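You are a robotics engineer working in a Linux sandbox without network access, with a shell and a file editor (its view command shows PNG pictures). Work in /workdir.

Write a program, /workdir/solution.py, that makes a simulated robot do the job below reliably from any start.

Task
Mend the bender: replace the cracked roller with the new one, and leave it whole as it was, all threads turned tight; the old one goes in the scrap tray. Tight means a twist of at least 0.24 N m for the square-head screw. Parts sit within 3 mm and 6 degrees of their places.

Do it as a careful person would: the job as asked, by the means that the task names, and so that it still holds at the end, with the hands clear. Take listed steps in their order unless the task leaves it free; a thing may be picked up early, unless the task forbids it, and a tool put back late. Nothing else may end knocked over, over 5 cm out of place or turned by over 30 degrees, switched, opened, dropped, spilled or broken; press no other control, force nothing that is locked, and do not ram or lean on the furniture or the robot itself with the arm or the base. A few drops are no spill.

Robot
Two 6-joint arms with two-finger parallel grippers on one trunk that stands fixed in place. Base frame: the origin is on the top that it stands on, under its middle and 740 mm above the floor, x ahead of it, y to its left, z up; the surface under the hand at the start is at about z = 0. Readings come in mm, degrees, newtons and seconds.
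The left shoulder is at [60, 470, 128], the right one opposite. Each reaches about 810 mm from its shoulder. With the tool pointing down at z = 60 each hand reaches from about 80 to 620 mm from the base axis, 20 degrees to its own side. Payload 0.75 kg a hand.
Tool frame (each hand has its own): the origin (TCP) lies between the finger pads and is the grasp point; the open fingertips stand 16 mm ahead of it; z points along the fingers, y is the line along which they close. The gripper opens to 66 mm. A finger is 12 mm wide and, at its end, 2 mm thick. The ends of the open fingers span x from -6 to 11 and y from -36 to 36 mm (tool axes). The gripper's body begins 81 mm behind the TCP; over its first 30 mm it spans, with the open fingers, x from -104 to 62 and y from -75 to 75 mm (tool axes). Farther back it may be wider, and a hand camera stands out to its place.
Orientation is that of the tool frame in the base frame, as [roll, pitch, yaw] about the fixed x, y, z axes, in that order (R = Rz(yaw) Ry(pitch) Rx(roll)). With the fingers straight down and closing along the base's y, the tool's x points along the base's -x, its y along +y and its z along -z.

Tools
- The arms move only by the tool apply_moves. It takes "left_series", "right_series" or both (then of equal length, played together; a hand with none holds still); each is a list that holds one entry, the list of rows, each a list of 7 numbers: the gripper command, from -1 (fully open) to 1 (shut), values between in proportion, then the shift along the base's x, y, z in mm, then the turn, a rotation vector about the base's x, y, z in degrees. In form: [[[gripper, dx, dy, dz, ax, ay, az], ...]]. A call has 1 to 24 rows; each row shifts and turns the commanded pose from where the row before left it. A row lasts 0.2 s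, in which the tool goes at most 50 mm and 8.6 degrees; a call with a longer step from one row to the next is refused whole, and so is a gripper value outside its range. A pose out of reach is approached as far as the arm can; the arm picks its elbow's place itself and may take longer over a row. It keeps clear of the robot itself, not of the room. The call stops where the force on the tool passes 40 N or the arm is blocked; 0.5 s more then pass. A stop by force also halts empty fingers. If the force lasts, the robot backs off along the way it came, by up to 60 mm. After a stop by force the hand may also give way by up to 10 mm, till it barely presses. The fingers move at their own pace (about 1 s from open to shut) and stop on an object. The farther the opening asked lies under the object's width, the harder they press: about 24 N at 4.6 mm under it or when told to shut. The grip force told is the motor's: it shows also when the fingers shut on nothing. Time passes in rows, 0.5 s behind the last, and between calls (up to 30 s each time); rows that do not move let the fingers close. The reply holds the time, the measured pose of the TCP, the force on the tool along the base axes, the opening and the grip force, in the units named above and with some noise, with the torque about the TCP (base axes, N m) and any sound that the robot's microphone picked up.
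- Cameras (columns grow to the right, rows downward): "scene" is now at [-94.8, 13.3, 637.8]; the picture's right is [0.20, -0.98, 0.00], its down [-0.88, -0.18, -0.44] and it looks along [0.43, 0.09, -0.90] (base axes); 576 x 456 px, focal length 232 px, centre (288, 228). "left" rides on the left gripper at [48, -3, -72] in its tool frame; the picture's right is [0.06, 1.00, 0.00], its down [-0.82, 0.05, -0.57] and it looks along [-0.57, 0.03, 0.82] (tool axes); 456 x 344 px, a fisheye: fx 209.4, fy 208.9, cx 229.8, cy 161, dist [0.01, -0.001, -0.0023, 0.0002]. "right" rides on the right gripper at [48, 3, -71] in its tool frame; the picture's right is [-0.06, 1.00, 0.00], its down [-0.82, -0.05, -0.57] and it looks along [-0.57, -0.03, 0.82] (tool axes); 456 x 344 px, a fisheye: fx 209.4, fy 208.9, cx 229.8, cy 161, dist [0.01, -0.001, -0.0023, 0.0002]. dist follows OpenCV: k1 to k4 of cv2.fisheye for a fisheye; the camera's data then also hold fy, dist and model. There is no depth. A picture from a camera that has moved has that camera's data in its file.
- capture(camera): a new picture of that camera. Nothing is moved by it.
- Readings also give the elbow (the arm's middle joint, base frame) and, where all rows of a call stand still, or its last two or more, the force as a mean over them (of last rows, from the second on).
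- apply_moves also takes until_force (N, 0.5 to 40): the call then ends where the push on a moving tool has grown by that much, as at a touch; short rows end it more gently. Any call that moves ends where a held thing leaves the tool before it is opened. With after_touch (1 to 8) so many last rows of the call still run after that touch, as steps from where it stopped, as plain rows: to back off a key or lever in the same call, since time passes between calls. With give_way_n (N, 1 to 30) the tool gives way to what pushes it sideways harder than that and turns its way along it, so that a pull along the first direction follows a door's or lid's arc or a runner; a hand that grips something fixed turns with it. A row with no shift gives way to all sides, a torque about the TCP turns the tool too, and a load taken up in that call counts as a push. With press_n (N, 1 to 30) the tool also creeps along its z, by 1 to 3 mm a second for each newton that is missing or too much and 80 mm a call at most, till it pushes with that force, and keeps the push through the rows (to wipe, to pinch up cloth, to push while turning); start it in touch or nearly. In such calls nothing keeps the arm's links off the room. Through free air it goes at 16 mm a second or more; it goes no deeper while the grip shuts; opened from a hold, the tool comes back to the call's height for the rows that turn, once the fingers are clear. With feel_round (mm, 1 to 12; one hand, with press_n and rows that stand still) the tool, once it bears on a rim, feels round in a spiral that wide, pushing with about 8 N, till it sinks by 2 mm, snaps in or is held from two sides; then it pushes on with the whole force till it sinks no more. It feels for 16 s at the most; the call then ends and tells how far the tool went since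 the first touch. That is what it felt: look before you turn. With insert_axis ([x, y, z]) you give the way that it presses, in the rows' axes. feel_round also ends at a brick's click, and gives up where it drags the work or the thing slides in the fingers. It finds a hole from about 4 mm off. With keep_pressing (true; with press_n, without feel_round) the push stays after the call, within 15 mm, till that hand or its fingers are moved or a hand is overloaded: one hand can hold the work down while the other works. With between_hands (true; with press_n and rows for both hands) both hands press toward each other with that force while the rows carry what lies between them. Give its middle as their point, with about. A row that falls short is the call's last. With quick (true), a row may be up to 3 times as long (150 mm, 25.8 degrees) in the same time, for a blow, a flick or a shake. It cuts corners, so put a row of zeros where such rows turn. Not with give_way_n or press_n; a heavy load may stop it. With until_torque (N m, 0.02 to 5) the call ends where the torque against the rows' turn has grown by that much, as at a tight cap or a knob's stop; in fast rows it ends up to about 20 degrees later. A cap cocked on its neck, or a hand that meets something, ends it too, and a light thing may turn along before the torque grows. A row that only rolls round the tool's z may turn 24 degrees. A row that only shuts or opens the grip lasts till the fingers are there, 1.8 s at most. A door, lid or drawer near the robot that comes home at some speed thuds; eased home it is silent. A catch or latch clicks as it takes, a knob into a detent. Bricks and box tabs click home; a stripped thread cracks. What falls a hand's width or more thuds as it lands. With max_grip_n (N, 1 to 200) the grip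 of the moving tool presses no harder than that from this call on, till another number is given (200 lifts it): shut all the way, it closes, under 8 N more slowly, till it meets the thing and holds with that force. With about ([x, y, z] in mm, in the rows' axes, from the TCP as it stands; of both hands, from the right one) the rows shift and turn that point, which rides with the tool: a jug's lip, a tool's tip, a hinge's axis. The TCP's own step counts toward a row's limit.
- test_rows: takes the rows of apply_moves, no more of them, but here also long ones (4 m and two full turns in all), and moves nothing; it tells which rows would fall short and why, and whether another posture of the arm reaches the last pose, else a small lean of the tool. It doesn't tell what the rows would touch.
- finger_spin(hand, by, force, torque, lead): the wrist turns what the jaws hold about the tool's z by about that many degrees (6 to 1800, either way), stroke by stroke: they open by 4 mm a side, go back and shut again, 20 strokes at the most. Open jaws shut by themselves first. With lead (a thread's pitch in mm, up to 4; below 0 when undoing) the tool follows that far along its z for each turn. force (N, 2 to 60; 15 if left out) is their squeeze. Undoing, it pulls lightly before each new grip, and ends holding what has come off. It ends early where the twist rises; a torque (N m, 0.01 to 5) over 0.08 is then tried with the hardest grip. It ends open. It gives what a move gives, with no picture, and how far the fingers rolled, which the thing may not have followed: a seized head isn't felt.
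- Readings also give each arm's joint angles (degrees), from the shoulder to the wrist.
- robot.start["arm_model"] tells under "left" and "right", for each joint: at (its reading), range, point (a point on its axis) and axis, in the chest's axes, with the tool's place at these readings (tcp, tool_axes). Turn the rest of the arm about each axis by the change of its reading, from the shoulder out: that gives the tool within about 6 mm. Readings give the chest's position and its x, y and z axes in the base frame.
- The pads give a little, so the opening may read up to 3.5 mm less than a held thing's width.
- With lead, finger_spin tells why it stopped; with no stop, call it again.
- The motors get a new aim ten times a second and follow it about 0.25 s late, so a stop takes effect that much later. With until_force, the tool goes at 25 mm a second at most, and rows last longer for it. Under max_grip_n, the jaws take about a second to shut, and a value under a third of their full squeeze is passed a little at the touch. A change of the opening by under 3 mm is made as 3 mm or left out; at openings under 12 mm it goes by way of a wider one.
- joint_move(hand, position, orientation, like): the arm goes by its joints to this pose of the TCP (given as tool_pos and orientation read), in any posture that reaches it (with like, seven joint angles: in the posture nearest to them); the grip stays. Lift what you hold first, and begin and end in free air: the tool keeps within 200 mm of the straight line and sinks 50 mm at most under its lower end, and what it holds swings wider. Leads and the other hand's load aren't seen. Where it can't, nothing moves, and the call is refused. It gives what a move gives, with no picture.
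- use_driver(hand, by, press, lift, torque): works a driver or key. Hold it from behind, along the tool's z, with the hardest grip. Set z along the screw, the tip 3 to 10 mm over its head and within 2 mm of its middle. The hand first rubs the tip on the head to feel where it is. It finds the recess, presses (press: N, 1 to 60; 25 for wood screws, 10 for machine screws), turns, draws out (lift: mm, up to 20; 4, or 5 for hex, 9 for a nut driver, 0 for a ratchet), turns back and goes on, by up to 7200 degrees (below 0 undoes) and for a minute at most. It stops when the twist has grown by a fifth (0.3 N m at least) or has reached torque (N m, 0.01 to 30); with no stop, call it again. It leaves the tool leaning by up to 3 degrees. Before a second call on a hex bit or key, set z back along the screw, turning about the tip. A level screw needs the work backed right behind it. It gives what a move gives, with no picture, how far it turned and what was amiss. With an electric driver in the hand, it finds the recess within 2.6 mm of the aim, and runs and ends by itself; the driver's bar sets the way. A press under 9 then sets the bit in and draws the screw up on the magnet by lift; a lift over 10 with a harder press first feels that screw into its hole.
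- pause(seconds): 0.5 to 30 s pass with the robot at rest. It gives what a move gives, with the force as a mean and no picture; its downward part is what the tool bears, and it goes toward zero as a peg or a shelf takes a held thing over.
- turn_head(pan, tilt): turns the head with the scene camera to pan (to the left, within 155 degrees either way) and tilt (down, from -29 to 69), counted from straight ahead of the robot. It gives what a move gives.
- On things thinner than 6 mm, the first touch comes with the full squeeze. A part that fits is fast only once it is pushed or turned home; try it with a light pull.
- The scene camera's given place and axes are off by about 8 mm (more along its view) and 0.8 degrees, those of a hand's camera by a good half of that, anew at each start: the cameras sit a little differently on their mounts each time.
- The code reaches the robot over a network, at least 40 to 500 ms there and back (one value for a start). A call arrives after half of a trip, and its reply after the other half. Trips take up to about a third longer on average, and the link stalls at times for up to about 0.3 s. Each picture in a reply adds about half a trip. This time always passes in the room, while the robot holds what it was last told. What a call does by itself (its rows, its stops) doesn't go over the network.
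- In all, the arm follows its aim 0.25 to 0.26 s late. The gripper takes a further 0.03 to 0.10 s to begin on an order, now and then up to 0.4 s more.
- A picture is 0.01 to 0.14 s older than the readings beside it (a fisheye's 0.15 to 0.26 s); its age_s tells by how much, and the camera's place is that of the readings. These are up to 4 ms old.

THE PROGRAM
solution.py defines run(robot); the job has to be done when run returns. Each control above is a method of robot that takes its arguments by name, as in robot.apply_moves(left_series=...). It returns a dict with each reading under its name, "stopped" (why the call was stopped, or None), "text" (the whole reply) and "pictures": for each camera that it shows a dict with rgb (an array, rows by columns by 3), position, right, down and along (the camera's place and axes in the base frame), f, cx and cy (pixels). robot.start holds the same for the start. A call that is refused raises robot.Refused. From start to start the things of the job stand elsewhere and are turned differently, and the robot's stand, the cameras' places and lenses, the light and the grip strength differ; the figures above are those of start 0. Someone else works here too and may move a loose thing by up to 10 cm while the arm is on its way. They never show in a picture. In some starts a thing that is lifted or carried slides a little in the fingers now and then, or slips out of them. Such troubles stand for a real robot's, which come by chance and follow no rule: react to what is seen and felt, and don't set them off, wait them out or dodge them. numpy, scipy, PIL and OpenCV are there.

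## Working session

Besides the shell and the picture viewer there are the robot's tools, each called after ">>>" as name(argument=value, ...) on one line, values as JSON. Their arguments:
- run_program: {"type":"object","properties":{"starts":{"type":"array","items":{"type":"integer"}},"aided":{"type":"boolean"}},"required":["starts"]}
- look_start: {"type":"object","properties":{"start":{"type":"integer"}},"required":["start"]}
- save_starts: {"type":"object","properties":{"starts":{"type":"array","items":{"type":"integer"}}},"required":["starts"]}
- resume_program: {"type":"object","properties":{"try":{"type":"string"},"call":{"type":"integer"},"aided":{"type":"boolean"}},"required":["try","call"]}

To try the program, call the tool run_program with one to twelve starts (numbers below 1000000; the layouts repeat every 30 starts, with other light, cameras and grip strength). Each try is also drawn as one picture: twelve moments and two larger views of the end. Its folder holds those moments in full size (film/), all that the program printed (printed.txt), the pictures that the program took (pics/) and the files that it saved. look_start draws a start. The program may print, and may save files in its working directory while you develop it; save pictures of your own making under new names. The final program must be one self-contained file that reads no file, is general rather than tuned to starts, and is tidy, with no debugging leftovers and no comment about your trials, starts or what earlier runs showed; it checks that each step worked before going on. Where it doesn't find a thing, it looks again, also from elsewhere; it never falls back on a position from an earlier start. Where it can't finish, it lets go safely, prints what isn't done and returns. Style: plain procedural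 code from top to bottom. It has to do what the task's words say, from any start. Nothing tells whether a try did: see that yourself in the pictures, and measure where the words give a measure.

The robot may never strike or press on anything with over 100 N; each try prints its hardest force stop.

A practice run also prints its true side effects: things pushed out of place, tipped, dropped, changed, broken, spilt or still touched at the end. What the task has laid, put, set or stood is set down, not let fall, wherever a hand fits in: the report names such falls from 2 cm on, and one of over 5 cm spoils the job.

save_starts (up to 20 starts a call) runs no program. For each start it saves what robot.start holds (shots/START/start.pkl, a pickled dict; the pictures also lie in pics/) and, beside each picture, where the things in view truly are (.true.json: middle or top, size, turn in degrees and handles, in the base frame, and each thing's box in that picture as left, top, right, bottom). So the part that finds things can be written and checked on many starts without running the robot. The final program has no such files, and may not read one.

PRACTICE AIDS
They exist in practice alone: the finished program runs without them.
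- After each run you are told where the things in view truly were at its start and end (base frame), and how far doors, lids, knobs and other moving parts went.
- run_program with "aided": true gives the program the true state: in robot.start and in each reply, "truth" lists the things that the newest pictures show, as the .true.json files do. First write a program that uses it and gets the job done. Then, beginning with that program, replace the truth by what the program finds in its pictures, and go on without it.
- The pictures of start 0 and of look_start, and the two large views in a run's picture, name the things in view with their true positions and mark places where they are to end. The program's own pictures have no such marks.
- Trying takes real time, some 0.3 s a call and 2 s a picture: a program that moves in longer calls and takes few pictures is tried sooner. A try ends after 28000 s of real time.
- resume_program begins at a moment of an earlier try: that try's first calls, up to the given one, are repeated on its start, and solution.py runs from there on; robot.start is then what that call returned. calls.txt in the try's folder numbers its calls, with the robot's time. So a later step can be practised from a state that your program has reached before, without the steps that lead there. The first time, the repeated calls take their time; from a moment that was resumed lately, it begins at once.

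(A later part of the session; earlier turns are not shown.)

```bash
cd /workdir && cat src/a_geom.py src/b_arm.py
```

```text
"""Mend the bench bar bender: change its cracked roller for the new one."""
from contextlib import suppress
from types import SimpleNamespace

import cv2
import numpy as np
from scipy.ndimage import gaussian_filter1d, map_coordinates, maximum_filter1d
from scipy.spatial.transform import Rotation

UP = np.array([0.0, 0.0, 1.0])


class Trouble(Exception):
    """A step did not go as it should."""


# ---------------------------------------------------------------- geometry

def frame(position=(0, 0, 0), turn=(0, 0, 0)):
    """A 4 x 4 pose from a position and a rotation vector in degrees."""
    pose = np.eye(4)
    pose[:3, :3] = Rotation.from_rotvec(np.array(turn, float), degrees=True).as_matrix()
    pose[:3, 3] = position
    return pose


def turn_between(start, end):
    """The rotation vector (degrees, outer axes) that takes one pose's axes to the other's."""
    return Rotation.from_matrix(end[:3, :3] @ start[:3, :3].T).as_rotvec(degrees=True)


def moved(pose, shift=(0, 0, 0), turn=(0, 0, 0)):
    """The pose shifted, and turned about its own origin, in the outer axes."""
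    result = frame(pose[:3, 3] + shift, turn)
    result[:3, :3] = result[:3, :3] @ pose[:3, :3]
    return result


def lifted(pose, height):
    return moved(pose, height * UP)


def carry(pose, points):
    """Points given in a pose's axes, in the outer axes."""
    return np.asarray(points, float) @ pose[:3, :3].T + pose[:3, 3]


def pointing_down(position, heading):
    """A tool pose with the fingers down; the hand camera is on the side of the heading."""
    return frame(position, (0, 0, heading)) @ frame(turn=(180, 0, 0))


def heading_of(pose):
    return np.degrees(np.arctan2(pose[1, 0], pose[0, 0]))


def level_gap(one, other):
    return np.linalg.norm((one - other)[:2, 3])


def tilt_of(pose):
    return np.degrees(np.arccos(min(1.0, abs(pose[2, 2]))))


def wrap(angle, period=360.0):
    return (angle + period / 2) % period - period / 2


def unit(vectors):
    return vectors / (np.linalg.norm(vectors, axis=-1, keepdims=True) + 1e-12)


def outward(angles):
    """Level unit vectors at these angles (degrees)."""
    angles = np.radians(angles)
    return np.stack([np.cos(angles), np.sin(angles), np.zeros_like(angles)], -1)


# ---------------------------------------------------------------- arms

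JOINTS = [0, 1, 3, 4, 5, 6]
PLAY = np.array([0.15, 1.05, 0.3, 0.15, 0.2, 0.2])      # degrees that friction holds each joint back
DROOP = np.array([0, 0.15, 0.04, 0, 0, 0])              # a joint's sag per mm that one degree lowers the tool
RUN_UP = np.array([0.7, 1.0, 1.0, 1.0, 1.0, 1.0])       # degrees over which a joint's friction is taken up
OPENING = 66.0
TIP = 16.0                                              # fingertips ahead of the TCP
CRUISE = 155.0                                          # height at which the empty hand clears everything


def make_arm(robot, name):
    start = robot.start
    model = start["arm_model"][name]
    chest = np.array(start["chest position"])
    home = frame(chest + model["tcp"])
    home[:3, :3] = Rotation.from_matrix(np.array(model["tool_axes"]).T).as_matrix()
    arm = SimpleNamespace(
        robot=robot, name=name, home=home, at=np.array(model["at"])[JOINTS],
        points=np.array(model["point"])[JOINTS] + chest, axes=unit(np.array(model["axis"])[JOINTS]),
        limits=np.array(model["range"])[JOINTS], grip=-1.0,
        offset=np.zeros(6),     # true joint angles less the read ones
        sag=np.zeros(6),        # what the read joint angles have beyond the foreseen ones
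        sense=np.zeros(6),      # the way that each joint last ran, from -1 to 1
        taught=False,           # whether the offsets have been measured
        in_step=False,          # whether the commanded pose is known exactly
        load=0.0,               # the weight in the jaws
        held=None)              # the pose of the thing in the jaws, in the tool's axes
    take_readings(arm, start)
    arm.command = arm.read
    arm.mount = np.linalg.inv(arm.read) @ camera_pose(start["pictures"][name])
    return arm


def forward(arm, joints):
    """The tool pose at these joint angles, and its Jacobian (mm and degrees per degree)."""
    pose, axes, points = np.eye(4), [], []
    turns = Rotation.from_rotvec(arm.axes * (joints - arm.at)[:, None], degrees=True).as_matrix()
    for turn, axis, point in zip(turns, arm.axes, arm.points):
        axes.append(pose[:3, :3] @ axis)
        points.append(carry(pose, point))
        link = np.eye(4)
        link[:3, :3], link[:3, 3] = turn, point - turn @ point
        pose = pose @ link
    pose = pose @ arm.home
    return pose, np.vstack([np.radians(np.cross(axes, pose[:3, 3] - points)).T, np.transpose(axes)])


def inverse(arm, pose, guess):
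    """The joint angles for a tool pose, nearest to the guess; None if it is out of reach."""
    joints = np.array(guess, float)
    for _ in range(40):
        now, jacobian = forward(arm, joints)
        miss = np.r_[pose[:3, 3] - now[:3, 3], turn_between(now, pose)]
        if np.abs(miss).max() < 1e-3:
            return joints
        step = np.linalg.solve(jacobian.T @ jacobian + 1e-5 * np.eye(6), jacobian.T @ miss)
        joints += step * min(1.0, 20.0 / np.abs(step).max())
    return None


def posture(arm, pose, bend=26):
    """Joint angles for a tool pose that keep well off the joints' ends; None if there are none."""
    joints = inverse(arm, pose, (60, 25, 80, 0, 75, 0))
    if joints is None:
        return None
    joints[5] = wrap(joints[5])
    room = np.minimum(joints - arm.limits[:, 0], arm.limits[:, 1] - joints)
    return joints if (room > (8, 6, bend, 90, 8, 3)).all() else None


def take_readings(arm, reply):
    arm.read = frame(reply[arm.name + "_tool_pos"])
    arm.read[:3, :3] = Rotation.from_euler("xyz", reply[arm.name + "_orientation"], degrees=True).as_matrix()
    rounded = np.array(reply[arm.name + "_joint angles"])[JOINTS]
    exact = inverse(arm, arm.read, rounded)
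    arm.joints = rounded if exact is None else exact
    arm.width = reply[arm.name + "_gripper_width"]
    arm.force = np.array(reply.get(arm.name + "_mean force", reply[arm.name + "_ft_force"]))
    arm.torque = np.array(reply[arm.name + "_ft_torque"])
    return reply


def tool_pose(arm):
    """Where the tool truly is, as far as the camera has taught the joints' offsets."""
    return forward(arm, arm.joints + arm.offset)[0]


def steps_between(start, end, stride):
    """Poses along the straight way, each a row apart."""
    shift, turn = end[:3, 3] - start[:3, 3], turn_between(start, end)
    count = int(max(1, np.ceil(np.linalg.norm(shift) / stride), np.ceil(np.linalg.norm(turn) / 8.0)))
    return [moved(start, shift * k / count, turn * k / count) for k in range(1, count + 1)]


def play(arm, poses, then_grip=None, **options):
    """Take the commanded pose through these poses; returns why it was stopped, or None."""
    steps = [(arm.grip, pose) for pose in poses] + ([] if then_grip is None else [(then_grip, poses[-1])])
    for first in range(0, len(steps), 24):
        rows = []
        for arm.grip, pose in steps[first:first + 24]:
            rows.append(np.r_[arm.grip, pose[:3, 3] - arm.command[:3, 3], turn_between(arm.command, pose)].tolist())
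            arm.command = pose
        stopped = take_readings(arm, arm.robot.apply_moves(**{arm.name + "_series": [rows]}, **options))["stopped"]
        if stopped:
            arm.command, arm.sense, arm.in_step = arm.read, np.zeros(6), False
            return stopped
    return None


def rest(arm, seconds=0.5):
    take_readings(arm, arm.robot.pause(seconds=seconds))


def get_in_step(arm):
    """Tell the arm its commanded pose outright, so that later rows count from a known one."""
    angles = Rotation.from_matrix(arm.command[:3, :3]).as_euler("xyz", degrees=True)
    take_readings(arm, arm.robot.joint_move(hand=arm.name, position=arm.command[:3, 3].tolist(), orientation=angles.tolist(),
                                            like=np.insert(arm.joints, 2, 0.0).tolist()))
    arm.in_step = True


def follow(arm, way, **options):
    """Take the arm through these true joint angles, leading each joint by its sag and its friction."""
    poses, last = [arm.command], arm.joints + arm.offset
    for joints in way:
        arm.sense = np.clip(arm.sense + (joints - last) / 0.3, -1, 1)
        lead = DROOP * (1 + arm.load / 12) * forward(arm, joints)[1][2] + PLAY * arm.sense - arm.sag
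        poses += steps_between(poses[-1], forward(arm, joints - arm.offset + lead)[0], 48.0)
        last = joints
    return play(arm, poses[1:], **options)


def way_through(arm, poses):
    """The true joint angles along a row of tool poses."""
    way = [arm.joints + arm.offset]
    for pose in poses:
        way.append(inverse(arm, pose, way[-1]))
        if way[-1] is None:
            raise Trouble(f"the {arm.name} hand does not reach {pose[:3, 3].round()}")
    return way[1:]


def go(arm, pose, stride=20.0, **options):
    """Move the tool in a straight line."""
    return follow(arm, way_through(arm, steps_between(tool_pose(arm), pose, stride)), **options)


def set_jaws(arm, width):
    """Ease the joints where they stand, then open or shut the jaws."""
    arm.sense = np.zeros(6)
    return follow(arm, [arm.joints + arm.offset], then_grip=float(np.clip(1 - 2 * width / OPENING, -1, 1)))


def roll(arm, angle, rise=0.0, pace=20.0, **options):
    """Turn the tool about its own axis, anticlockwise as seen from behind, and draw it back by rise."""
    count = int(np.ceil(abs(angle) / pace))
    return play(arm, [arm.command @ frame((0, 0, -rise * k / count), (0, 0, -angle * k / count))
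                      for k in range(1, count + 1)], **options)


def settle(arm, pose, gain=0.5):
    """Come to a pose from just above it, with every joint's friction taken up the way down."""
    joints = way_through(arm, steps_between(tool_pose(arm), pose, 60.0))[-1]
    sense = np.where(np.linalg.solve(forward(arm, joints)[1], [0, 0, -1, 0, 0, 0]) < -0.005, -1, 1)
    run_up = [joints - sense * RUN_UP * part for part in (1, 1, 0.66, 0.33, 0, 0)]
    approach = way_through(arm, steps_between(tool_pose(arm), forward(arm, run_up[0])[0], 20.0))
    stopped = follow(arm, approach + run_up)
    if not stopped:
        arm.sag += gain * (arm.joints + arm.offset - joints)
    return stopped


def settle_within(arm, pose, tolerance, tries=6):
    """Settle again and again till the tool stands that near to the pose, seen from above."""
    for _ in range(tries):
        settle(arm, pose)
        if level_gap(tool_pose(arm), pose) < tolerance:
            return True
    return False


def sweep(arm, start, end, places):
    """Poses at these places that turn from the start's axes to the end's, the way the wrist can."""
    first, last = inverse(arm, start, arm.joints + arm.offset), posture(arm, end, 10)
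    if first is None or last is None:
        raise Trouble(f"the {arm.name} hand does not reach {end[:3, 3].round()}")
    poses = np.array([forward(arm, first + (last - first) * part)[0] for part in np.linspace(0, 1, len(places))])
    poses[:, :3, 3] = places
    return poses


def within_reach(arm, pose):
    """The pose, drawn toward the shoulder as far as the arm needs."""
    inward = unit((arm.points[1] - pose[:3, 3]) * (1, 1, 0))
    for back in range(0, 160, 5):
        if posture(arm, moved(pose, back * inward)) is not None:
            return moved(pose, back * inward)
    return pose


def overhead(arm, pose):
    """A pose above all the things on the table, as nearly over this one as the arm reaches."""
    return within_reach(arm, lifted(pose, max(0.0, CRUISE - pose[2, 3])))


def travel(arm, pose):
    """Take the empty hand to a pose: up, across and down."""
    start, end = overhead(arm, tool_pose(arm)), overhead(arm, pose)
    stopped = go(arm, start, 25.0) if tool_pose(arm)[2, 3] < CRUISE - 10 else None
    if not arm.in_step:
        get_in_step(arm)
    turn = np.abs(sweep_turn(arm, start, end))
    count = 2 + int(max(level_gap(start, end) / 35, turn / 7.5))
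    across = list(sweep(arm, start, end, np.linspace(start[:3, 3], end[:3, 3], count)))
    if stopped or follow(arm, way_through(arm, across[1:] + steps_between(end, pose, 20.0))):
        raise Trouble(f"the {arm.name} hand met something on its way")


def sweep_turn(arm, start, end):
    """By how many degrees the hand's heading changes in a sweep."""
    headings = [heading_of(pose) for pose in sweep(arm, start, end, np.zeros((5, 3)))]
    return wrap(np.diff(headings)).sum()
```

```bash
cd /workdir && cat src/c_see.py src/d_find.py
```

```text
# ---------------------------------------------------------------- cameras

def camera_pose(picture):
    pose = frame(picture["position"])
    axes = np.column_stack([picture["right"], picture["down"], picture["along"]])
    pose[:3, :3] = Rotation.from_matrix(axes).as_matrix()
    return pose


def lens_stretch(picture, angle):
    return 1 + sum(k * angle ** (2 * n + 2) for n, k in enumerate(picture["dist"]))


def project(picture, points):
    """The pixels of points given in the camera's axes."""
    x, y, z = np.moveaxis(np.asarray(points, float), -1, 0)
    if picture.get("model") == "fisheye":
        radius = np.hypot(x, y) + 1e-9
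        angle = np.arctan2(radius, z)
        scale = angle * lens_stretch(picture, angle) / radius
    else:
        scale = 1 / np.maximum(z, 1e-6)
    return np.stack([picture["cx"] + picture["f"] * scale * x,
                     picture["cy"] + picture.get("fy", picture["f"]) * scale * y], -1)


def pixels_of(picture, camera, points):
    return project(picture, carry(np.linalg.inv(camera), points))


def sample(image, pixels):
    """The image's values at these pixels; nan outside of it."""
    where = [pixels[..., 1], pixels[..., 0]]
    if image.ndim == 2:
        return map_coordinates(image, where, order=1, cval=np.nan)
    return np.stack([sample(image[..., k], pixels) for k in range(image.shape[2])], -1)


def take_picture(robot, camera):
    picture = dict(robot.capture(camera=camera)["pictures"][camera])
    return dict(picture, rgb=np.asarray(picture["rgb"], np.float32), camera=camera_pose(picture))


def across(picture, pose, points, tangents, normals):
    """The pixels of edge points and, for each, the picture's direction across the edge."""
    pixels = project(picture, carry(pose, points))
    along = unit(project(picture, carry(pose, points + 0.1 * tangents)) - pixels)
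    sideways = np.stack([along[:, 1], -along[:, 0]], -1)
    outside = project(picture, carry(pose, points + 0.1 * normals)) - pixels
    return pixels, sideways * np.where((outside * sideways).sum(1) < 0, -1, 1)[:, None]


def profiles(image, pixels, directions, reach):
    """The image along short lines, at quarter pixels; also the distances along them."""
    distances = np.arange(-reach - 3, reach + 3.01, 0.25)
    return distances, sample(image, pixels[:, None] + distances[:, None] * directions[:, None])


def peaks(distances, strength, weight=None):
    """For each line the distance and (weighted) height of its highest peak; 0 if it has none."""
    inner = np.nan_to_num(strength[:, 12:-12])
    before, middle, after = inner[:, :-2], inner[:, 1:-1], inner[:, 2:]
    height = np.where((middle > before) & (middle >= after), middle, 0)
    height *= 1 if weight is None else weight[:, 13:-13]
    best, lines = height.argmax(1), np.arange(len(inner))
    low, top, high = before[lines, best], middle[lines, best], after[lines, best]
    between = np.clip(0.5 * (low - high) / np.minimum(low - 2 * top + high, -1e-9), -1, 1)
    return distances[13 + best] + 0.25 * between, height[lines, best]


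def slope(lines):
    return 4 * gaussian_filter1d(lines, 3, axis=1, order=1, truncate=3)


def fit(misses, values, scale, spread):
    """Robust least squares of misses(values), in pixels; values are expected within spread of 0."""
    values, stiffness = np.array(values, float), 1 / np.square(spread)
    for _ in range(4):
        miss = misses(values)
        jacobian = np.column_stack([(misses(values + 1e-3 * step) - miss) / 1e-3 for step in np.eye(len(values))])
        weighted = jacobian.T / (scale ** 2 + miss ** 2)
        values -= np.linalg.solve(weighted @ jacobian + np.diag(stiffness), weighted @ miss + stiffness * values)
    return values, misses(values)


# ---------------------------------------------------------------- the hand camera's seat

MOUNTS = {"left": frame((47.5, -2.8, -72.3), (-28.09, -26.44, 83.64)),
          "right": frame((47.5, 2.8, -71.3), (-26.89, -28.53, 90.22))}
FINGER_EDGES = [((19.9, 28.87, -45.65), (7.88, 2.74, 14.44), 0.15, 0.97, (0, 0, 1)),
                ((-5.41, 0.95, 6.67), (-30.3, 7.89, -61.78), 0.04, 0.9, (-1, 0, 0))]


def finger_outline(width):
    """Points on the fingers' outline in the tool's axes, with its tangents and outward normals."""
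    points, tangents, normals = [], [], []
    for side in ([1, -1, 1], [1, 1, 1]):
        for start, end, first, last, normal in FINGER_EDGES:
            run = np.subtract(end, start)
            for part in np.linspace(first, last, 20):
                points.append((start + run * part + [0, width / 2, 0]) * side)
                tangents.append(unit(run * side))
                normals.append(np.add(normal, (1, 0, 0) if normal[2] else (0, -1, 0)) * side)
    return np.array(points), np.array(tangents), np.array(normals, float)


def seat_camera(name, views):
    """The hand camera's pose on its tool, from (picture, opening) pairs that show the bare fingers."""
    def tool_in_camera(values):
        return np.linalg.inv(moved(MOUNTS[name], values[:3], values[3:]))

    values = np.zeros(6)
    for reach in (22, 14, 8, 4, 2, 2):
        found = []
        for picture, width in views:
            points, tangents, normals = finger_outline(width)
            pixels, directions = across(picture, tool_in_camera(values), points, tangents, normals)
            rgb = picture["rgb"]
            image = np.log(rgb.max(2) + 40) if reach > 3 else rgb.mean(2) / 100
            distances, lines = profiles(image, pixels, directions, reach)
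            distance, height = peaks(distances, slope(lines))
            good = height > 0.05
            found.append((picture, points[good], (pixels + distance[:, None] * directions)[good], directions[good]))

        def misses(values):
            return np.concatenate([((project(picture, carry(tool_in_camera(values), points)) - pixels) * directions).sum(1)
                                   for picture, points, pixels, directions in found])

        values, miss = fit(misses, values, reach / 5, [4, 3, 5, 0.3, 0.3, 0.3])
    share = (np.abs(miss) < 0.5).sum() / (80 * len(views))
    return np.linalg.inv(tool_in_camera(values)) if share > 0.6 else None


# ---------------------------------------------------------------- the bender's plate as a landmark

PLATE = (-64.8, 64.8, -180.0, 80.0)         # from the post: least and greatest x and y
PLATE_TOP = 12.0
LABEL = (-58.7, -42.1, -133.8, -47.6)
BOLTS = [(50.6, -166.7), (-50.6, -166.7), (50.6, 67.0), (-50.6, 25.6)]


def rectangle_edges(box, height, spacing):
    """Points round a level rectangle, and the outward normals there."""
    x0, x1, y0, y1 = box
    xs, ys = np.arange(x0 + 3, x1 - 2, spacing), np.arange(y0 + 3, y1 - 2, spacing)
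    edges = [((x, y, height), (0, sign, 0)) for y, sign in ((y0, -1), (y1, 1)) for x in xs]
    edges += [((x, y, height), (sign, 0, 0)) for x, sign in ((x0, -1), (x1, 1)) for y in ys]
    return np.array(edges, float).transpose(1, 0, 2)


def plate_marks(eye):
    """What shows of the plate from this place: points, normals out of the blue, and which are thin lines."""
    rim, rim_normals = rectangle_edges(PLATE, PLATE_TOP, 6.0)
    rim[((eye - rim) * rim_normals).sum(1) > 0, 2] = 0.0
    label, label_normals = rectangle_edges(LABEL, PLATE_TOP, 5.0)
    points, normals = [rim, label], [rim_normals, -label_normals]
    around = outward(np.arange(0.0, 360, 45))
    for x, y in BOLTS:
        points.append(6 * around + (x, y, PLATE_TOP + 1))
        normals.append(-around)
    edge_count = sum(map(len, points))
    for step in range(12):
        ray, side = outward(90.0 - 15 * step), outward(180.0 - 15 * step)
        radii = np.arange(48.5 if step % 3 else 42.5, 55, 3.0)
        points.append(radii[:, None] * ray + PLATE_TOP * UP)
        normals.append(np.tile(side, (len(radii), 1)))
    points, normals = np.vstack(points), np.vstack(normals)
    return points, normals, np.arange(len(points)) >= edge_count


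def blueness(rgb):
    return (rgb[..., 2] - rgb[..., 0]) / (rgb[..., 2] + rgb[..., 0] + 20)


def fit_plate(picture, camera, reaches):
    """Refine a camera pose (plate axes) on the plate's marks; returns it and how many marks agree."""
    points, normals, thin = plate_marks(camera[:3, 3])
    tangents, values = np.cross(normals, UP), np.zeros(6)

    def plate_in_camera(values):
        return np.linalg.inv(camera @ frame((0, 0, 100)) @ frame(values[:3], values[3:]) @ frame((0, 0, -100)))

    for reach in reaches:
        pixels, directions = across(picture, plate_in_camera(values), points, tangents, normals)
        distances, lines = profiles(picture["rgb"], pixels, directions, reach)
        red, blue = lines[..., 0], blueness(lines) > 0.12
        level = gaussian_filter1d(red, 8, axis=1, truncate=1.5) + 30
        edges = slope(red) * np.roll(blue, 10, 1)
        ridges = -4 * np.gradient(slope(red), axis=1) * np.roll(blue, 12, 1) * np.roll(blue, -12, 1)
        distance, height = peaks(distances, np.where(thin[:, None], ridges, edges) / level)
        good = height > 0.04
        if good.sum() < 20:
            return camera, 0
        seen = (pixels + distance[:, None] * directions)[good]

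        def misses(values):
            return ((project(picture, carry(plate_in_camera(values), points[good])) - seen) * directions[good]).sum(1)

        values, miss = fit(misses, values, reach / 5, [10, 10, 10, 4, 4, 4])
    return np.linalg.inv(plate_in_camera(values)), int((np.abs(miss) < 0.6).sum())


def find_camera(picture, guess, search):
    """The camera's pose in the plate's axes, from a guess that is good to a few pixels or, with search, rough."""
    starts = [guess]
    if search:
        starts += [guess @ frame(turn=(a, b, c)) for a in (-6, 0, 6) for b in (-6, 0, 6) for c in (-4, 4)]
    camera = max((fit_plate(picture, start, (14, 8, 4) if search else (8, 4)) for start in starts), key=lambda f: f[1])[0]
    return fit_plate(picture, camera, (3, 2, 2))




# ---------------------------------------------------------------- searching a picture

PLATE_PATTERN = [("blue", PLATE, 2), ("blue", (-90, 90, -205, 105), -1), ("red", (-30, 30, -230, -150), 2),
                 ("yellow", (-35, 35, -35, 35), 2)]
TRAY_PATTERN = [("red", (-75, 75, -60, 60), 2), ("red", (-100, 100, -85, 85), -1), ("wood", (-75, 75, -60, 60), -1)]
RUST_PATTERN = [("rust", (-21, 21, -21, 21), 1.5), ("rust", (-36, 36, -36, 36), -0.5)]
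DISC_PATTERN = [("yellow", (-19, 19, -19, 19), 1)]
KEY_PATTERN = [("yellow", (-43, 43, -15, 15), 1.5), ("yellow", (-58, 58, -30, 30), -0.5)]
LEVER_PATTERN = [("red", (-10, 10, -210, -136), 2), ("red", (-24, 24, -230, -115), -1), ("steel", (-10, 10, -134, -20), 0.2),
                 ("wood", (-10, 10, -210, 20), -0.3), ("blue", (-10, 10, -210, 20), -0.3), ("yellow", (-16, 16, -14, 26), 0.6)]
SCENE_PATTERNS = {"bench": (PLATE_PATTERN, 12, range(0, 360, 3), 0.5), "tray": (TRAY_PATTERN, 22, range(0, 180, 5), 0.45),
                  "key": (KEY_PATTERN, 108, range(0, 180, 15), 0.42), "old": (RUST_PATTERN, 24, [0], 0.35),
                  "lever": (LEVER_PATTERN, 44, range(0, 360, 3), 0.4)}


def ramp(values, low, high):
    return np.clip((values - low) / (high - low), 0, 1)


def tints(rgb):
    """How much each pixel looks like each of the materials, from 0 to 1."""
    logs = np.log(rgb + 10)
    warm, sunny = logs[..., 0] - logs[..., 1], logs[..., 1] - logs[..., 2]
    red, yellow = ramp(warm - sunny, 0.3, 0.55), ramp(sunny - warm, 0.25, 0.45)
    shares = {"red": red, "yellow": yellow, "blue": ramp(-warm - sunny, 0.15, 0.3),
              "steel": ramp(np.abs(warm + sunny), 0.28, 0.12), "rust": ramp(warm, 0.3, 0.45) * (1 - red) * (1 - yellow),
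              "wood": ramp(warm + sunny, 0.15, 0.3) * ramp(warm, 0.4, 0.3) * (1 - yellow)}
    return {name: np.nan_to_num(share).astype(np.float32) for name, share in shares.items()}


def plan_view(picture, middle, half, step):
    """The picture as seen from above on the level plane through middle: the grid's points and their colours."""
    axis = step * np.arange(-(half // step), half // step + 1)
    grid = np.stack(np.meshgrid(axis, axis, 0.0, indexing="ij"), -1)[:, :, 0] + middle
    return grid, sample(picture["rgb"], pixels_of(picture, picture["camera"], grid))


def shifted(image, offset):
    """The image's values so many cells farther on."""
    return cv2.warpAffine(image, np.float32([[1, 0, -offset[1]], [0, 1, -offset[0]]]), image.shape[::-1])


def best_match(picture, middle, half, step, pattern, headings):
    """Where a pattern of coloured boxes fits best: its pose at z = 0, and its score by the first box's area."""
    shares = tints(plan_view(picture, middle, half, step)[1])
    centre, options = half // step, []
    for heading in headings:
        turn, score = cv2.getRotationMatrix2D((centre, centre), -heading, 1.0), 0.0
        for tint, (x0, x1, y0, y1), weight in pattern:
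            size = (int((y1 - y0) / step) | 1, int((x1 - x0) / step) | 1)
            means = cv2.blur(cv2.warpAffine(shares[tint], turn, shares[tint].shape), size)
            score += weight * (x1 - x0) * (y1 - y0) * shifted(means, np.array([x0 + x1, y0 + y1]) / 2 / step)
        place = step * (np.array(np.unravel_index(score.argmax(), score.shape)) - centre)
        options.append((frame((*middle[:2], 0), (0, 0, heading)) @ frame((*place, 0)), score.max()))
    pose, score = max(options, key=lambda option: option[1])
    return pose, score / np.diff(pattern[0][1])[[0, 2]].prod()


def best_ring(picture, middle, half, step, tint):
    """Where a roller's face of this tint fits best on the level plane through middle, and its score."""
    grid, rgb = plan_view(picture, middle, half, step)
    share, (along_x, along_y) = tints(rgb)[tint], np.gradient(np.log(rgb + 20), axis=(0, 1))
    rays, edges, face = outward(np.arange(0.0, 360, 15)), 0.0, 0.0
    for ray in rays:
        edge = np.nan_to_num(ramp(np.linalg.norm(along_x * ray[0] + along_y * ray[1], axis=-1), 0, 0.16)).astype(np.float32)
        edges += sum(weight * shifted(edge, radius * ray / step) for radius, weight in ((25, 0.6), (11, 0.4), (18, -0.7)))
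        face += shifted(share, 18 * ray / step)
    score = edges * face / len(rays) ** 2
    return grid.reshape(-1, 3)[score.argmax()], score.max()


# ---------------------------------------------------------------- fitting a part's outline

FINGER_SHAPE = [(-35.7, 8.8, -55.1), (-5.4, 0.9, 6.7), (0, 0, 16), (9, 0, 16), (19.9, 28.9, -45.6)]


def blank_fingers(picture, mount, width):
    """Blank out what the fingers hide and what lies outside the lens's circle."""
    hidden = np.zeros(picture["rgb"].shape[:2], np.uint8)
    for side in (-1, 1):
        outline = np.array(FINGER_SHAPE) + (0, width / 2, 0)
        corners = pixels_of(picture, mount, outline * (1, side, 1))
        border = [(corners[-1, 0] + side * 300, corners[-1, 1] - 40), (corners[0, 0] + side * 300, 500), (corners[0, 0], 500)]
        cv2.fillPoly(hidden, [np.vstack([corners, border]).round().astype(np.int32)], 1)
    rows, columns = np.indices(hidden.shape)
    hidden[np.hypot(columns - hidden.shape[1] / 2, rows - hidden.shape[0] / 2) > 222] = 1
    return np.where(hidden[..., None], np.nan, picture["rgb"])


def circle_edges(radius, height, angles, middle=(0, 0)):
    """Points on a level circle and their outward normals; a radius below 0 makes it a hole."""
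    normals = outward(np.array(angles, float))
    return radius * normals + (*middle, height), normals


def drop_to_foot(points, normals, eye, foot):
    """Turn a top's rim into the outline of the upright body: where the side shows, its foot is the edge."""
    points[((eye - points) * normals).sum(1) > 0, 2] = foot
    return points, normals


def roller_outline(tint):
    return lambda eye: [(*circle_edges(25, 21.3, range(0, 360, 6)), tint), (*circle_edges(-11.3, 21.7, range(0, 360, 12)), tint)]


def disc_edges(eye, middle):
    points, normals = drop_to_foot(*circle_edges(19, 53.2, range(0, 360, 5), middle), eye, 46.8)
    clear = (unit(eye - points) * normals).sum(1) < 0.35        # the near side mirrors the dark lever
    return points[clear], normals[clear], "yellow"


def lever_outline(disc):
    """The lever's edges, with those of the disc that lies on its eye at this offset (or None)."""
    def sides(ys, height):
        return np.array([[(10.8 * side, y, height), (side, 0, 0)] for side in (-1, 1) for y in ys], float).transpose(1, 0, 2)

    def edges(eye):
        collar = np.array([[(x, -135, 40 + np.sqrt(110 - x * x)), (0, 1, 0)] for x in range(-8, 9)]).transpose(1, 0, 2)
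        return [(*drop_to_foot(*sides(range(-131, -26, 4), 45.6), eye, 34.4), "steel"), (*sides(range(-198, -138, 5), 40), "red"),
                (*collar, "red")] + ([] if disc is None else [disc_edges(eye, disc)])
    return edges


def find_edges(picture, pose, outline, reach):
    """The outline's points that show an edge nearby, those edges' pixels and directions, and how many points are in view."""
    in_camera = np.linalg.inv(picture["camera"]) @ pose
    parts = outline(np.linalg.inv(in_camera)[:3, 3])
    points, normals = (np.vstack([part[k] for part in parts]) for k in (0, 1))
    materials = np.concatenate([[part[2]] * len(part[0]) for part in parts])
    pixels, directions = across(picture, in_camera, points, np.cross(normals, UP), normals)
    distances, lines = profiles(picture["rgb"], pixels, directions, reach)
    share = sum(shares * (materials == name)[:, None] for name, shares in tints(lines).items())
    level = gaussian_filter1d(np.nan_to_num(lines.mean(-1), nan=100), 6, axis=1) + 30
    strength = np.linalg.norm(slope(lines), axis=-1) / level
    distance, height = peaks(distances, strength, np.roll(share, 8, 1) * (1 - 0.6 * np.roll(share, -8, 1)))
    good, in_view = height > 0.04, np.isfinite(strength[:, len(distances) // 2])
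    return points[good], (pixels + distance[:, None] * directions)[good], directions[good], in_view.sum()


def fit_outline(pictures, guess, outline, pivot, spread):
    """Refine a part's pose on its edges; returns it and the share of the edges in view that agree.

    The spread tells how far it may shift and turn about the pivot, in its own axes."""
    def pose_for(values):
        return guess @ frame(pivot + values[:3], values[3:]) @ frame(np.negative(pivot))

    def misses(values):
        pose = pose_for(values)
        return np.concatenate([((pixels_of(picture, picture["camera"], carry(pose, points)) - pixels) * directions).sum(1)
                               for picture, (points, pixels, directions, _) in zip(pictures, found)])

    values = np.zeros(6)
    for reach in (10, 7, 5, 3, 2, 2):
        found = [find_edges(picture, pose_for(values), outline, reach) for picture in pictures]
        values, miss = fit(misses, values, max(reach / 4, 0.6), spread)
    return pose_for(values), (np.abs(miss) < 0.9).sum() / max(30, sum(edges[3] for edges in found))
```

```bash
cd /workdir && cat src/e_room.py src/f_look.py
```

```text
# ---------------------------------------------------------------- room for the hands

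def block(pose, half_x, half_y, radius, top):
    """Something that stands on the table: a rounded rectangle and its height."""
    return frame(pose[:3, 3] * (1, 1, 0), (0, 0, heading_of(pose))), np.array([half_x, half_y]), radius, top


def obstacles(shop, without=()):
    bench, lever = shop.bench, shop.lever
    things = {
        "pole": [block(frame(), 0, 0, 22, 900), block(frame(), 0, 0, 50, 25)],
        "plate": [block(bench @ frame((0, -50, 0)), 65, 130, 0, PLATE_TOP), block(bench @ frame((0, -120, 0)), 25, 7, 0, 34),
                  block(bench @ frame((-46, 62, 0)), 8, 18, 0, 42)],
        "post": [block(bench, 0, 0, 10, POST_TOP)],
        "lever": [block(lever @ frame((0, -106, 0)), 0, 106, 11, 51), block(lever, 0, 0, 22, 56), block(lever, 0, 0, 12, 76)],
        "tray": [block(shop.tray @ frame((x, y, 0)), 73 * (x == 0), 58 * (y == 0), 3, 35)
                 for x, y in ((73, 0), (-73, 0), (0, 58), (0, -58))],
        "key": [] if shop.key is None else [block(shop.key, 0, 0, 40, 28), block(shop.key, 32, 0, 16, 118)]}
    things.update({age: [block(pose, 0, 0, 25, pose[2, 3] + 22)] for age, pose in shop.rollers.items()})
    return [part for name, parts in things.items() if name not in without for part in parts]


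def hand_points(width):
    """Points on the outside of the fingers, the rail and both cameras, in the tool's axes."""
    fingers = [(x, side * (width / 2 + y), z) for side in (-1, 1)
               for xs, ys, z in (((-2, 8), (2,), TIP), ((-13, 14), (4, 16), -15), ((-25, 20), (8, 30), -45))
               for x in xs for y in ys]
    rail = [(x, y, -81) for x in (-28, 28) for y in range(-75, 76, 25)]
    cameras = [(x, y, -81) for x in (-104, -78, -52) for y in (-25, 0, 25)] + [(62, 0, -60), (48, -14, -60), (48, 14, -60)]
    return np.array(fingers + rail + cameras, float)


def gaps_to(points, thing):
    pose, half, radius, _ = thing
    return np.linalg.norm(np.maximum(np.abs(carry(np.linalg.inv(pose), points)[..., :2]) - half, 0), axis=-1) - radius


def elbow_room(points, things):
    """The least sideways gap between these points and the things that reach up to them."""
    return min(np.where(points[:, 2] < thing[3] + 5, gaps_to(points, thing), 99).min() for thing in things)


def best_pose(shop, arms, poses, things):
    """Of these tool poses the one with the most room, and the arm for it; None if there is no room."""
    options = []
    for arm in arms:
        for pose in poses:
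            joints = posture(arm, pose)
            if joints is not None and posture(arm, lifted(pose, 110 - pose[2, 3])) is not None:
                points = carry(pose, hand_points(OPENING))
                room = elbow_room(points, things)
                far_out = max(0.0, points[:, 0].max() - shop.bench[0, 3] - 130)
                if room > 2:
                    options.append((min(room, 25) - 0.02 * abs(joints[5]) - 0.1 * far_out + 0.1 * min(joints[2], 60), arm, pose))
    return max(options, key=lambda option: option[0])[1:] if options else None


def rises_needed(poses, points, things):
    """How far each tool pose has to be raised for these points to pass over the things."""
    placed = np.einsum("nij,mj->nmi", poses[:, :3, :3], points) + poses[:, None, :3, 3]
    rises = np.zeros(len(poses))
    for thing in things:
        rises = np.maximum(rises, np.where(gaps_to(placed, thing) < 20, thing[3] + 13 - placed[..., 2], 0).max(1))
    return np.maximum(rises, PLATE_TOP + 8 - placed[..., 2].min(1))


def low_way(arm, end, points, things):
    """Tool poses to just over the end, round the tall things and close over the low ones."""
    start = tool_pose(arm)
    count = 4 + int(max(level_gap(start, end) / 16, abs(sweep_turn(arm, start, end)) / 6))
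    poses = sweep(arm, start, end, np.zeros((count, 3)))
    first, last = start[:3, 3].copy(), end[:3, 3].copy()
    first[2] = last[2] = min(first[2], last[2])
    parts, options = np.linspace(0, 1, count)[:, None], []
    for bow in [(x, y, 0) for x in range(-160, 161, 40) for y in range(-160, 161, 40)]:
        poses[:, :3, 3] = first + (last - first) * parts + np.sin(np.pi * parts) * bow
        rises = maximum_filter1d(rises_needed(poses, points, things), 3)
        rises = (rises - 14.0 * np.abs(np.arange(count) - np.arange(count)[:, None])).max(1)
        places = poses[:, :3, 3] + rises[:, None] * UP
        lengths = np.linalg.norm(np.diff(places, axis=0), axis=1)
        reach = np.linalg.norm((places - arm.points[1])[:, :2], axis=1) + 0.4 * np.maximum(places[:, 2] - 110, 0)
        strays = (reach > max(565, reach[0], reach[-1])) | (reach < 190) | (places[:, 0] > max(400, first[0], last[0]))
        options.append((lengths @ (1 + rises[1:] / 25) + 1e4 * strays.sum(), places))
    poses[:, :3, 3] = min(options, key=lambda option: option[0])[1]
    return list(poses)


# ---------------------------------------------------------------- looking for the things

PARKED = {"left": pointing_down((230, 400, 230), 180), "right": pointing_down((230, -400, 230), 180)}
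HEAD_VIEWS = [(0, 66), (35, 62), (-35, 62), (0, 52)]
TINTS = {"old": "rust", "new": "steel"}


def park(arm):
    if level_gap(tool_pose(arm), PARKED[arm.name]) > 20:
        travel(arm, PARKED[arm.name])


def use(shop, arm):
    """Send the other arm out of the way."""
    for other in shop.arms:
        if other is not arm:
            park(other)
    return arm


def nearest_arm(shop, pose):
    return min(shop.arms, key=lambda arm: np.linalg.norm((arm.points[1] - pose[:3, 3])[:2]))


def spot(picture, name):
    """The rough pose of a thing anywhere on the table; None if the picture does not show it."""
    if name == "new":
        place, score = best_ring(picture, (220, 0, 22), 520, 2, "steel")
        return frame(place * (1, 1, 0)) if score > 0.35 else None
    pattern, height, headings, least = SCENE_PATTERNS[name]
    pose, score = best_match(picture, (220, 0, height), 540, 3, pattern, headings)
    if name == "bench":
        pose = best_match(picture, carry(pose, height * UP), 220, 1, pattern, heading_of(pose) + np.arange(-4, 4.1, 0.5))[0]
    return pose if score > least else None


def spot_from_head(shop, name, needed=True):
    """Find a thing with the scene camera, turning the head if it does not show."""
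    for view in HEAD_VIEWS:
        if view != shop.head:
            shop.robot.turn_head(pan=view[0], tilt=view[1])
            shop.robot.pause(seconds=0.5)
            shop.head = view
        picture = take_picture(shop.robot, "scene")
        picture["camera"] = moved(picture["camera"], shop.scene_error)
        pose = spot(picture, name)
        note('spot', name, None if pose is None else pose[:3, 3], None if pose is None else round(heading_of(pose), 1))
        if pose is not None:
            return pose
    if needed:
        raise Trouble(f"the scene camera does not find it ({name})")
    return None


def look(shop, arm):
    """A picture of the hand's camera. Over the plate it also teaches the arm its joints' offsets."""
    rest(arm)
    picture = take_picture(shop.robot, arm.name)
    picture["rgb"] = blank_fingers(picture, arm.mount, arm.width)
    tool = np.linalg.inv(shop.bench) @ tool_pose(arm)
    count = 0
    if abs(tool[0, 3]) < 85 and -195 < tool[1, 3] < 95:
        for search in (False, True) if arm.taught else (True,):
            camera, count = find_camera(picture, tool @ arm.mount, search)
            joints = inverse(arm, shop.bench @ camera @ np.linalg.inv(arm.mount), arm.joints + arm.offset)
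            if count >= (50 if arm.taught else 100) and joints is not None:
                arm.offset, arm.taught = joints - arm.joints, True
                break
    picture["camera"] = tool_pose(arm) @ arm.mount
    note_look(shop, arm, count, tool)
    return picture


def look_from(shop, arm, pose):
    travel(arm, within_reach(arm, pose))
    return look(shop, arm)


def see_roller(picture, age, near, half, heights, tilt):
    """The roller's pose, if it lies near this one at one of these heights above it; else None."""
    place, score = max((best_ring(picture, near[:3, 3] + (22 + height) * UP, half, 1, TINTS[age]) for height in heights),
                       key=lambda ring: ring[1])
    guess = near.copy()
    guess[:3, 3] = place - 22 * near[:3, 2]
    pose, share = fit_outline([picture], guess, roller_outline(TINTS[age]), 22 * UP, (8, 8, 6, tilt, tilt, 0.01))
    note_part(age, pose, score, share)
    return pose if score > 0.2 and share > 0.5 else None


def see_disc(picture, lever):
    """The disc's offset from the middle of the lever's eye; None if it does not lie there."""
    place, score = best_match(picture, carry(lever, 53 * UP), 44, 1, DISC_PATTERN, [0])
    guess = moved(lever, (place[:3, 3] - carry(lever, 53 * UP)) * (1, 1, 0))
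    pose, share = fit_outline([picture], guess, lambda eye: [disc_edges(eye, (0, 0))], 53 * UP, (8, 8, 0.01, 0.01, 0.01, 0.01))
    note_part('disc', pose, score, share)
    return (np.linalg.inv(lever) @ pose)[:2, 3] if score > 0.3 and share > 0.4 else None


def see_lever(pictures, guess, disc, spread):
    pose, share = fit_outline(pictures, guess, lever_outline(disc), np.array([0, -64, 40]), spread)
    note_part('lever', pose, 0, share)
    return pose if share > 0.5 else None
```

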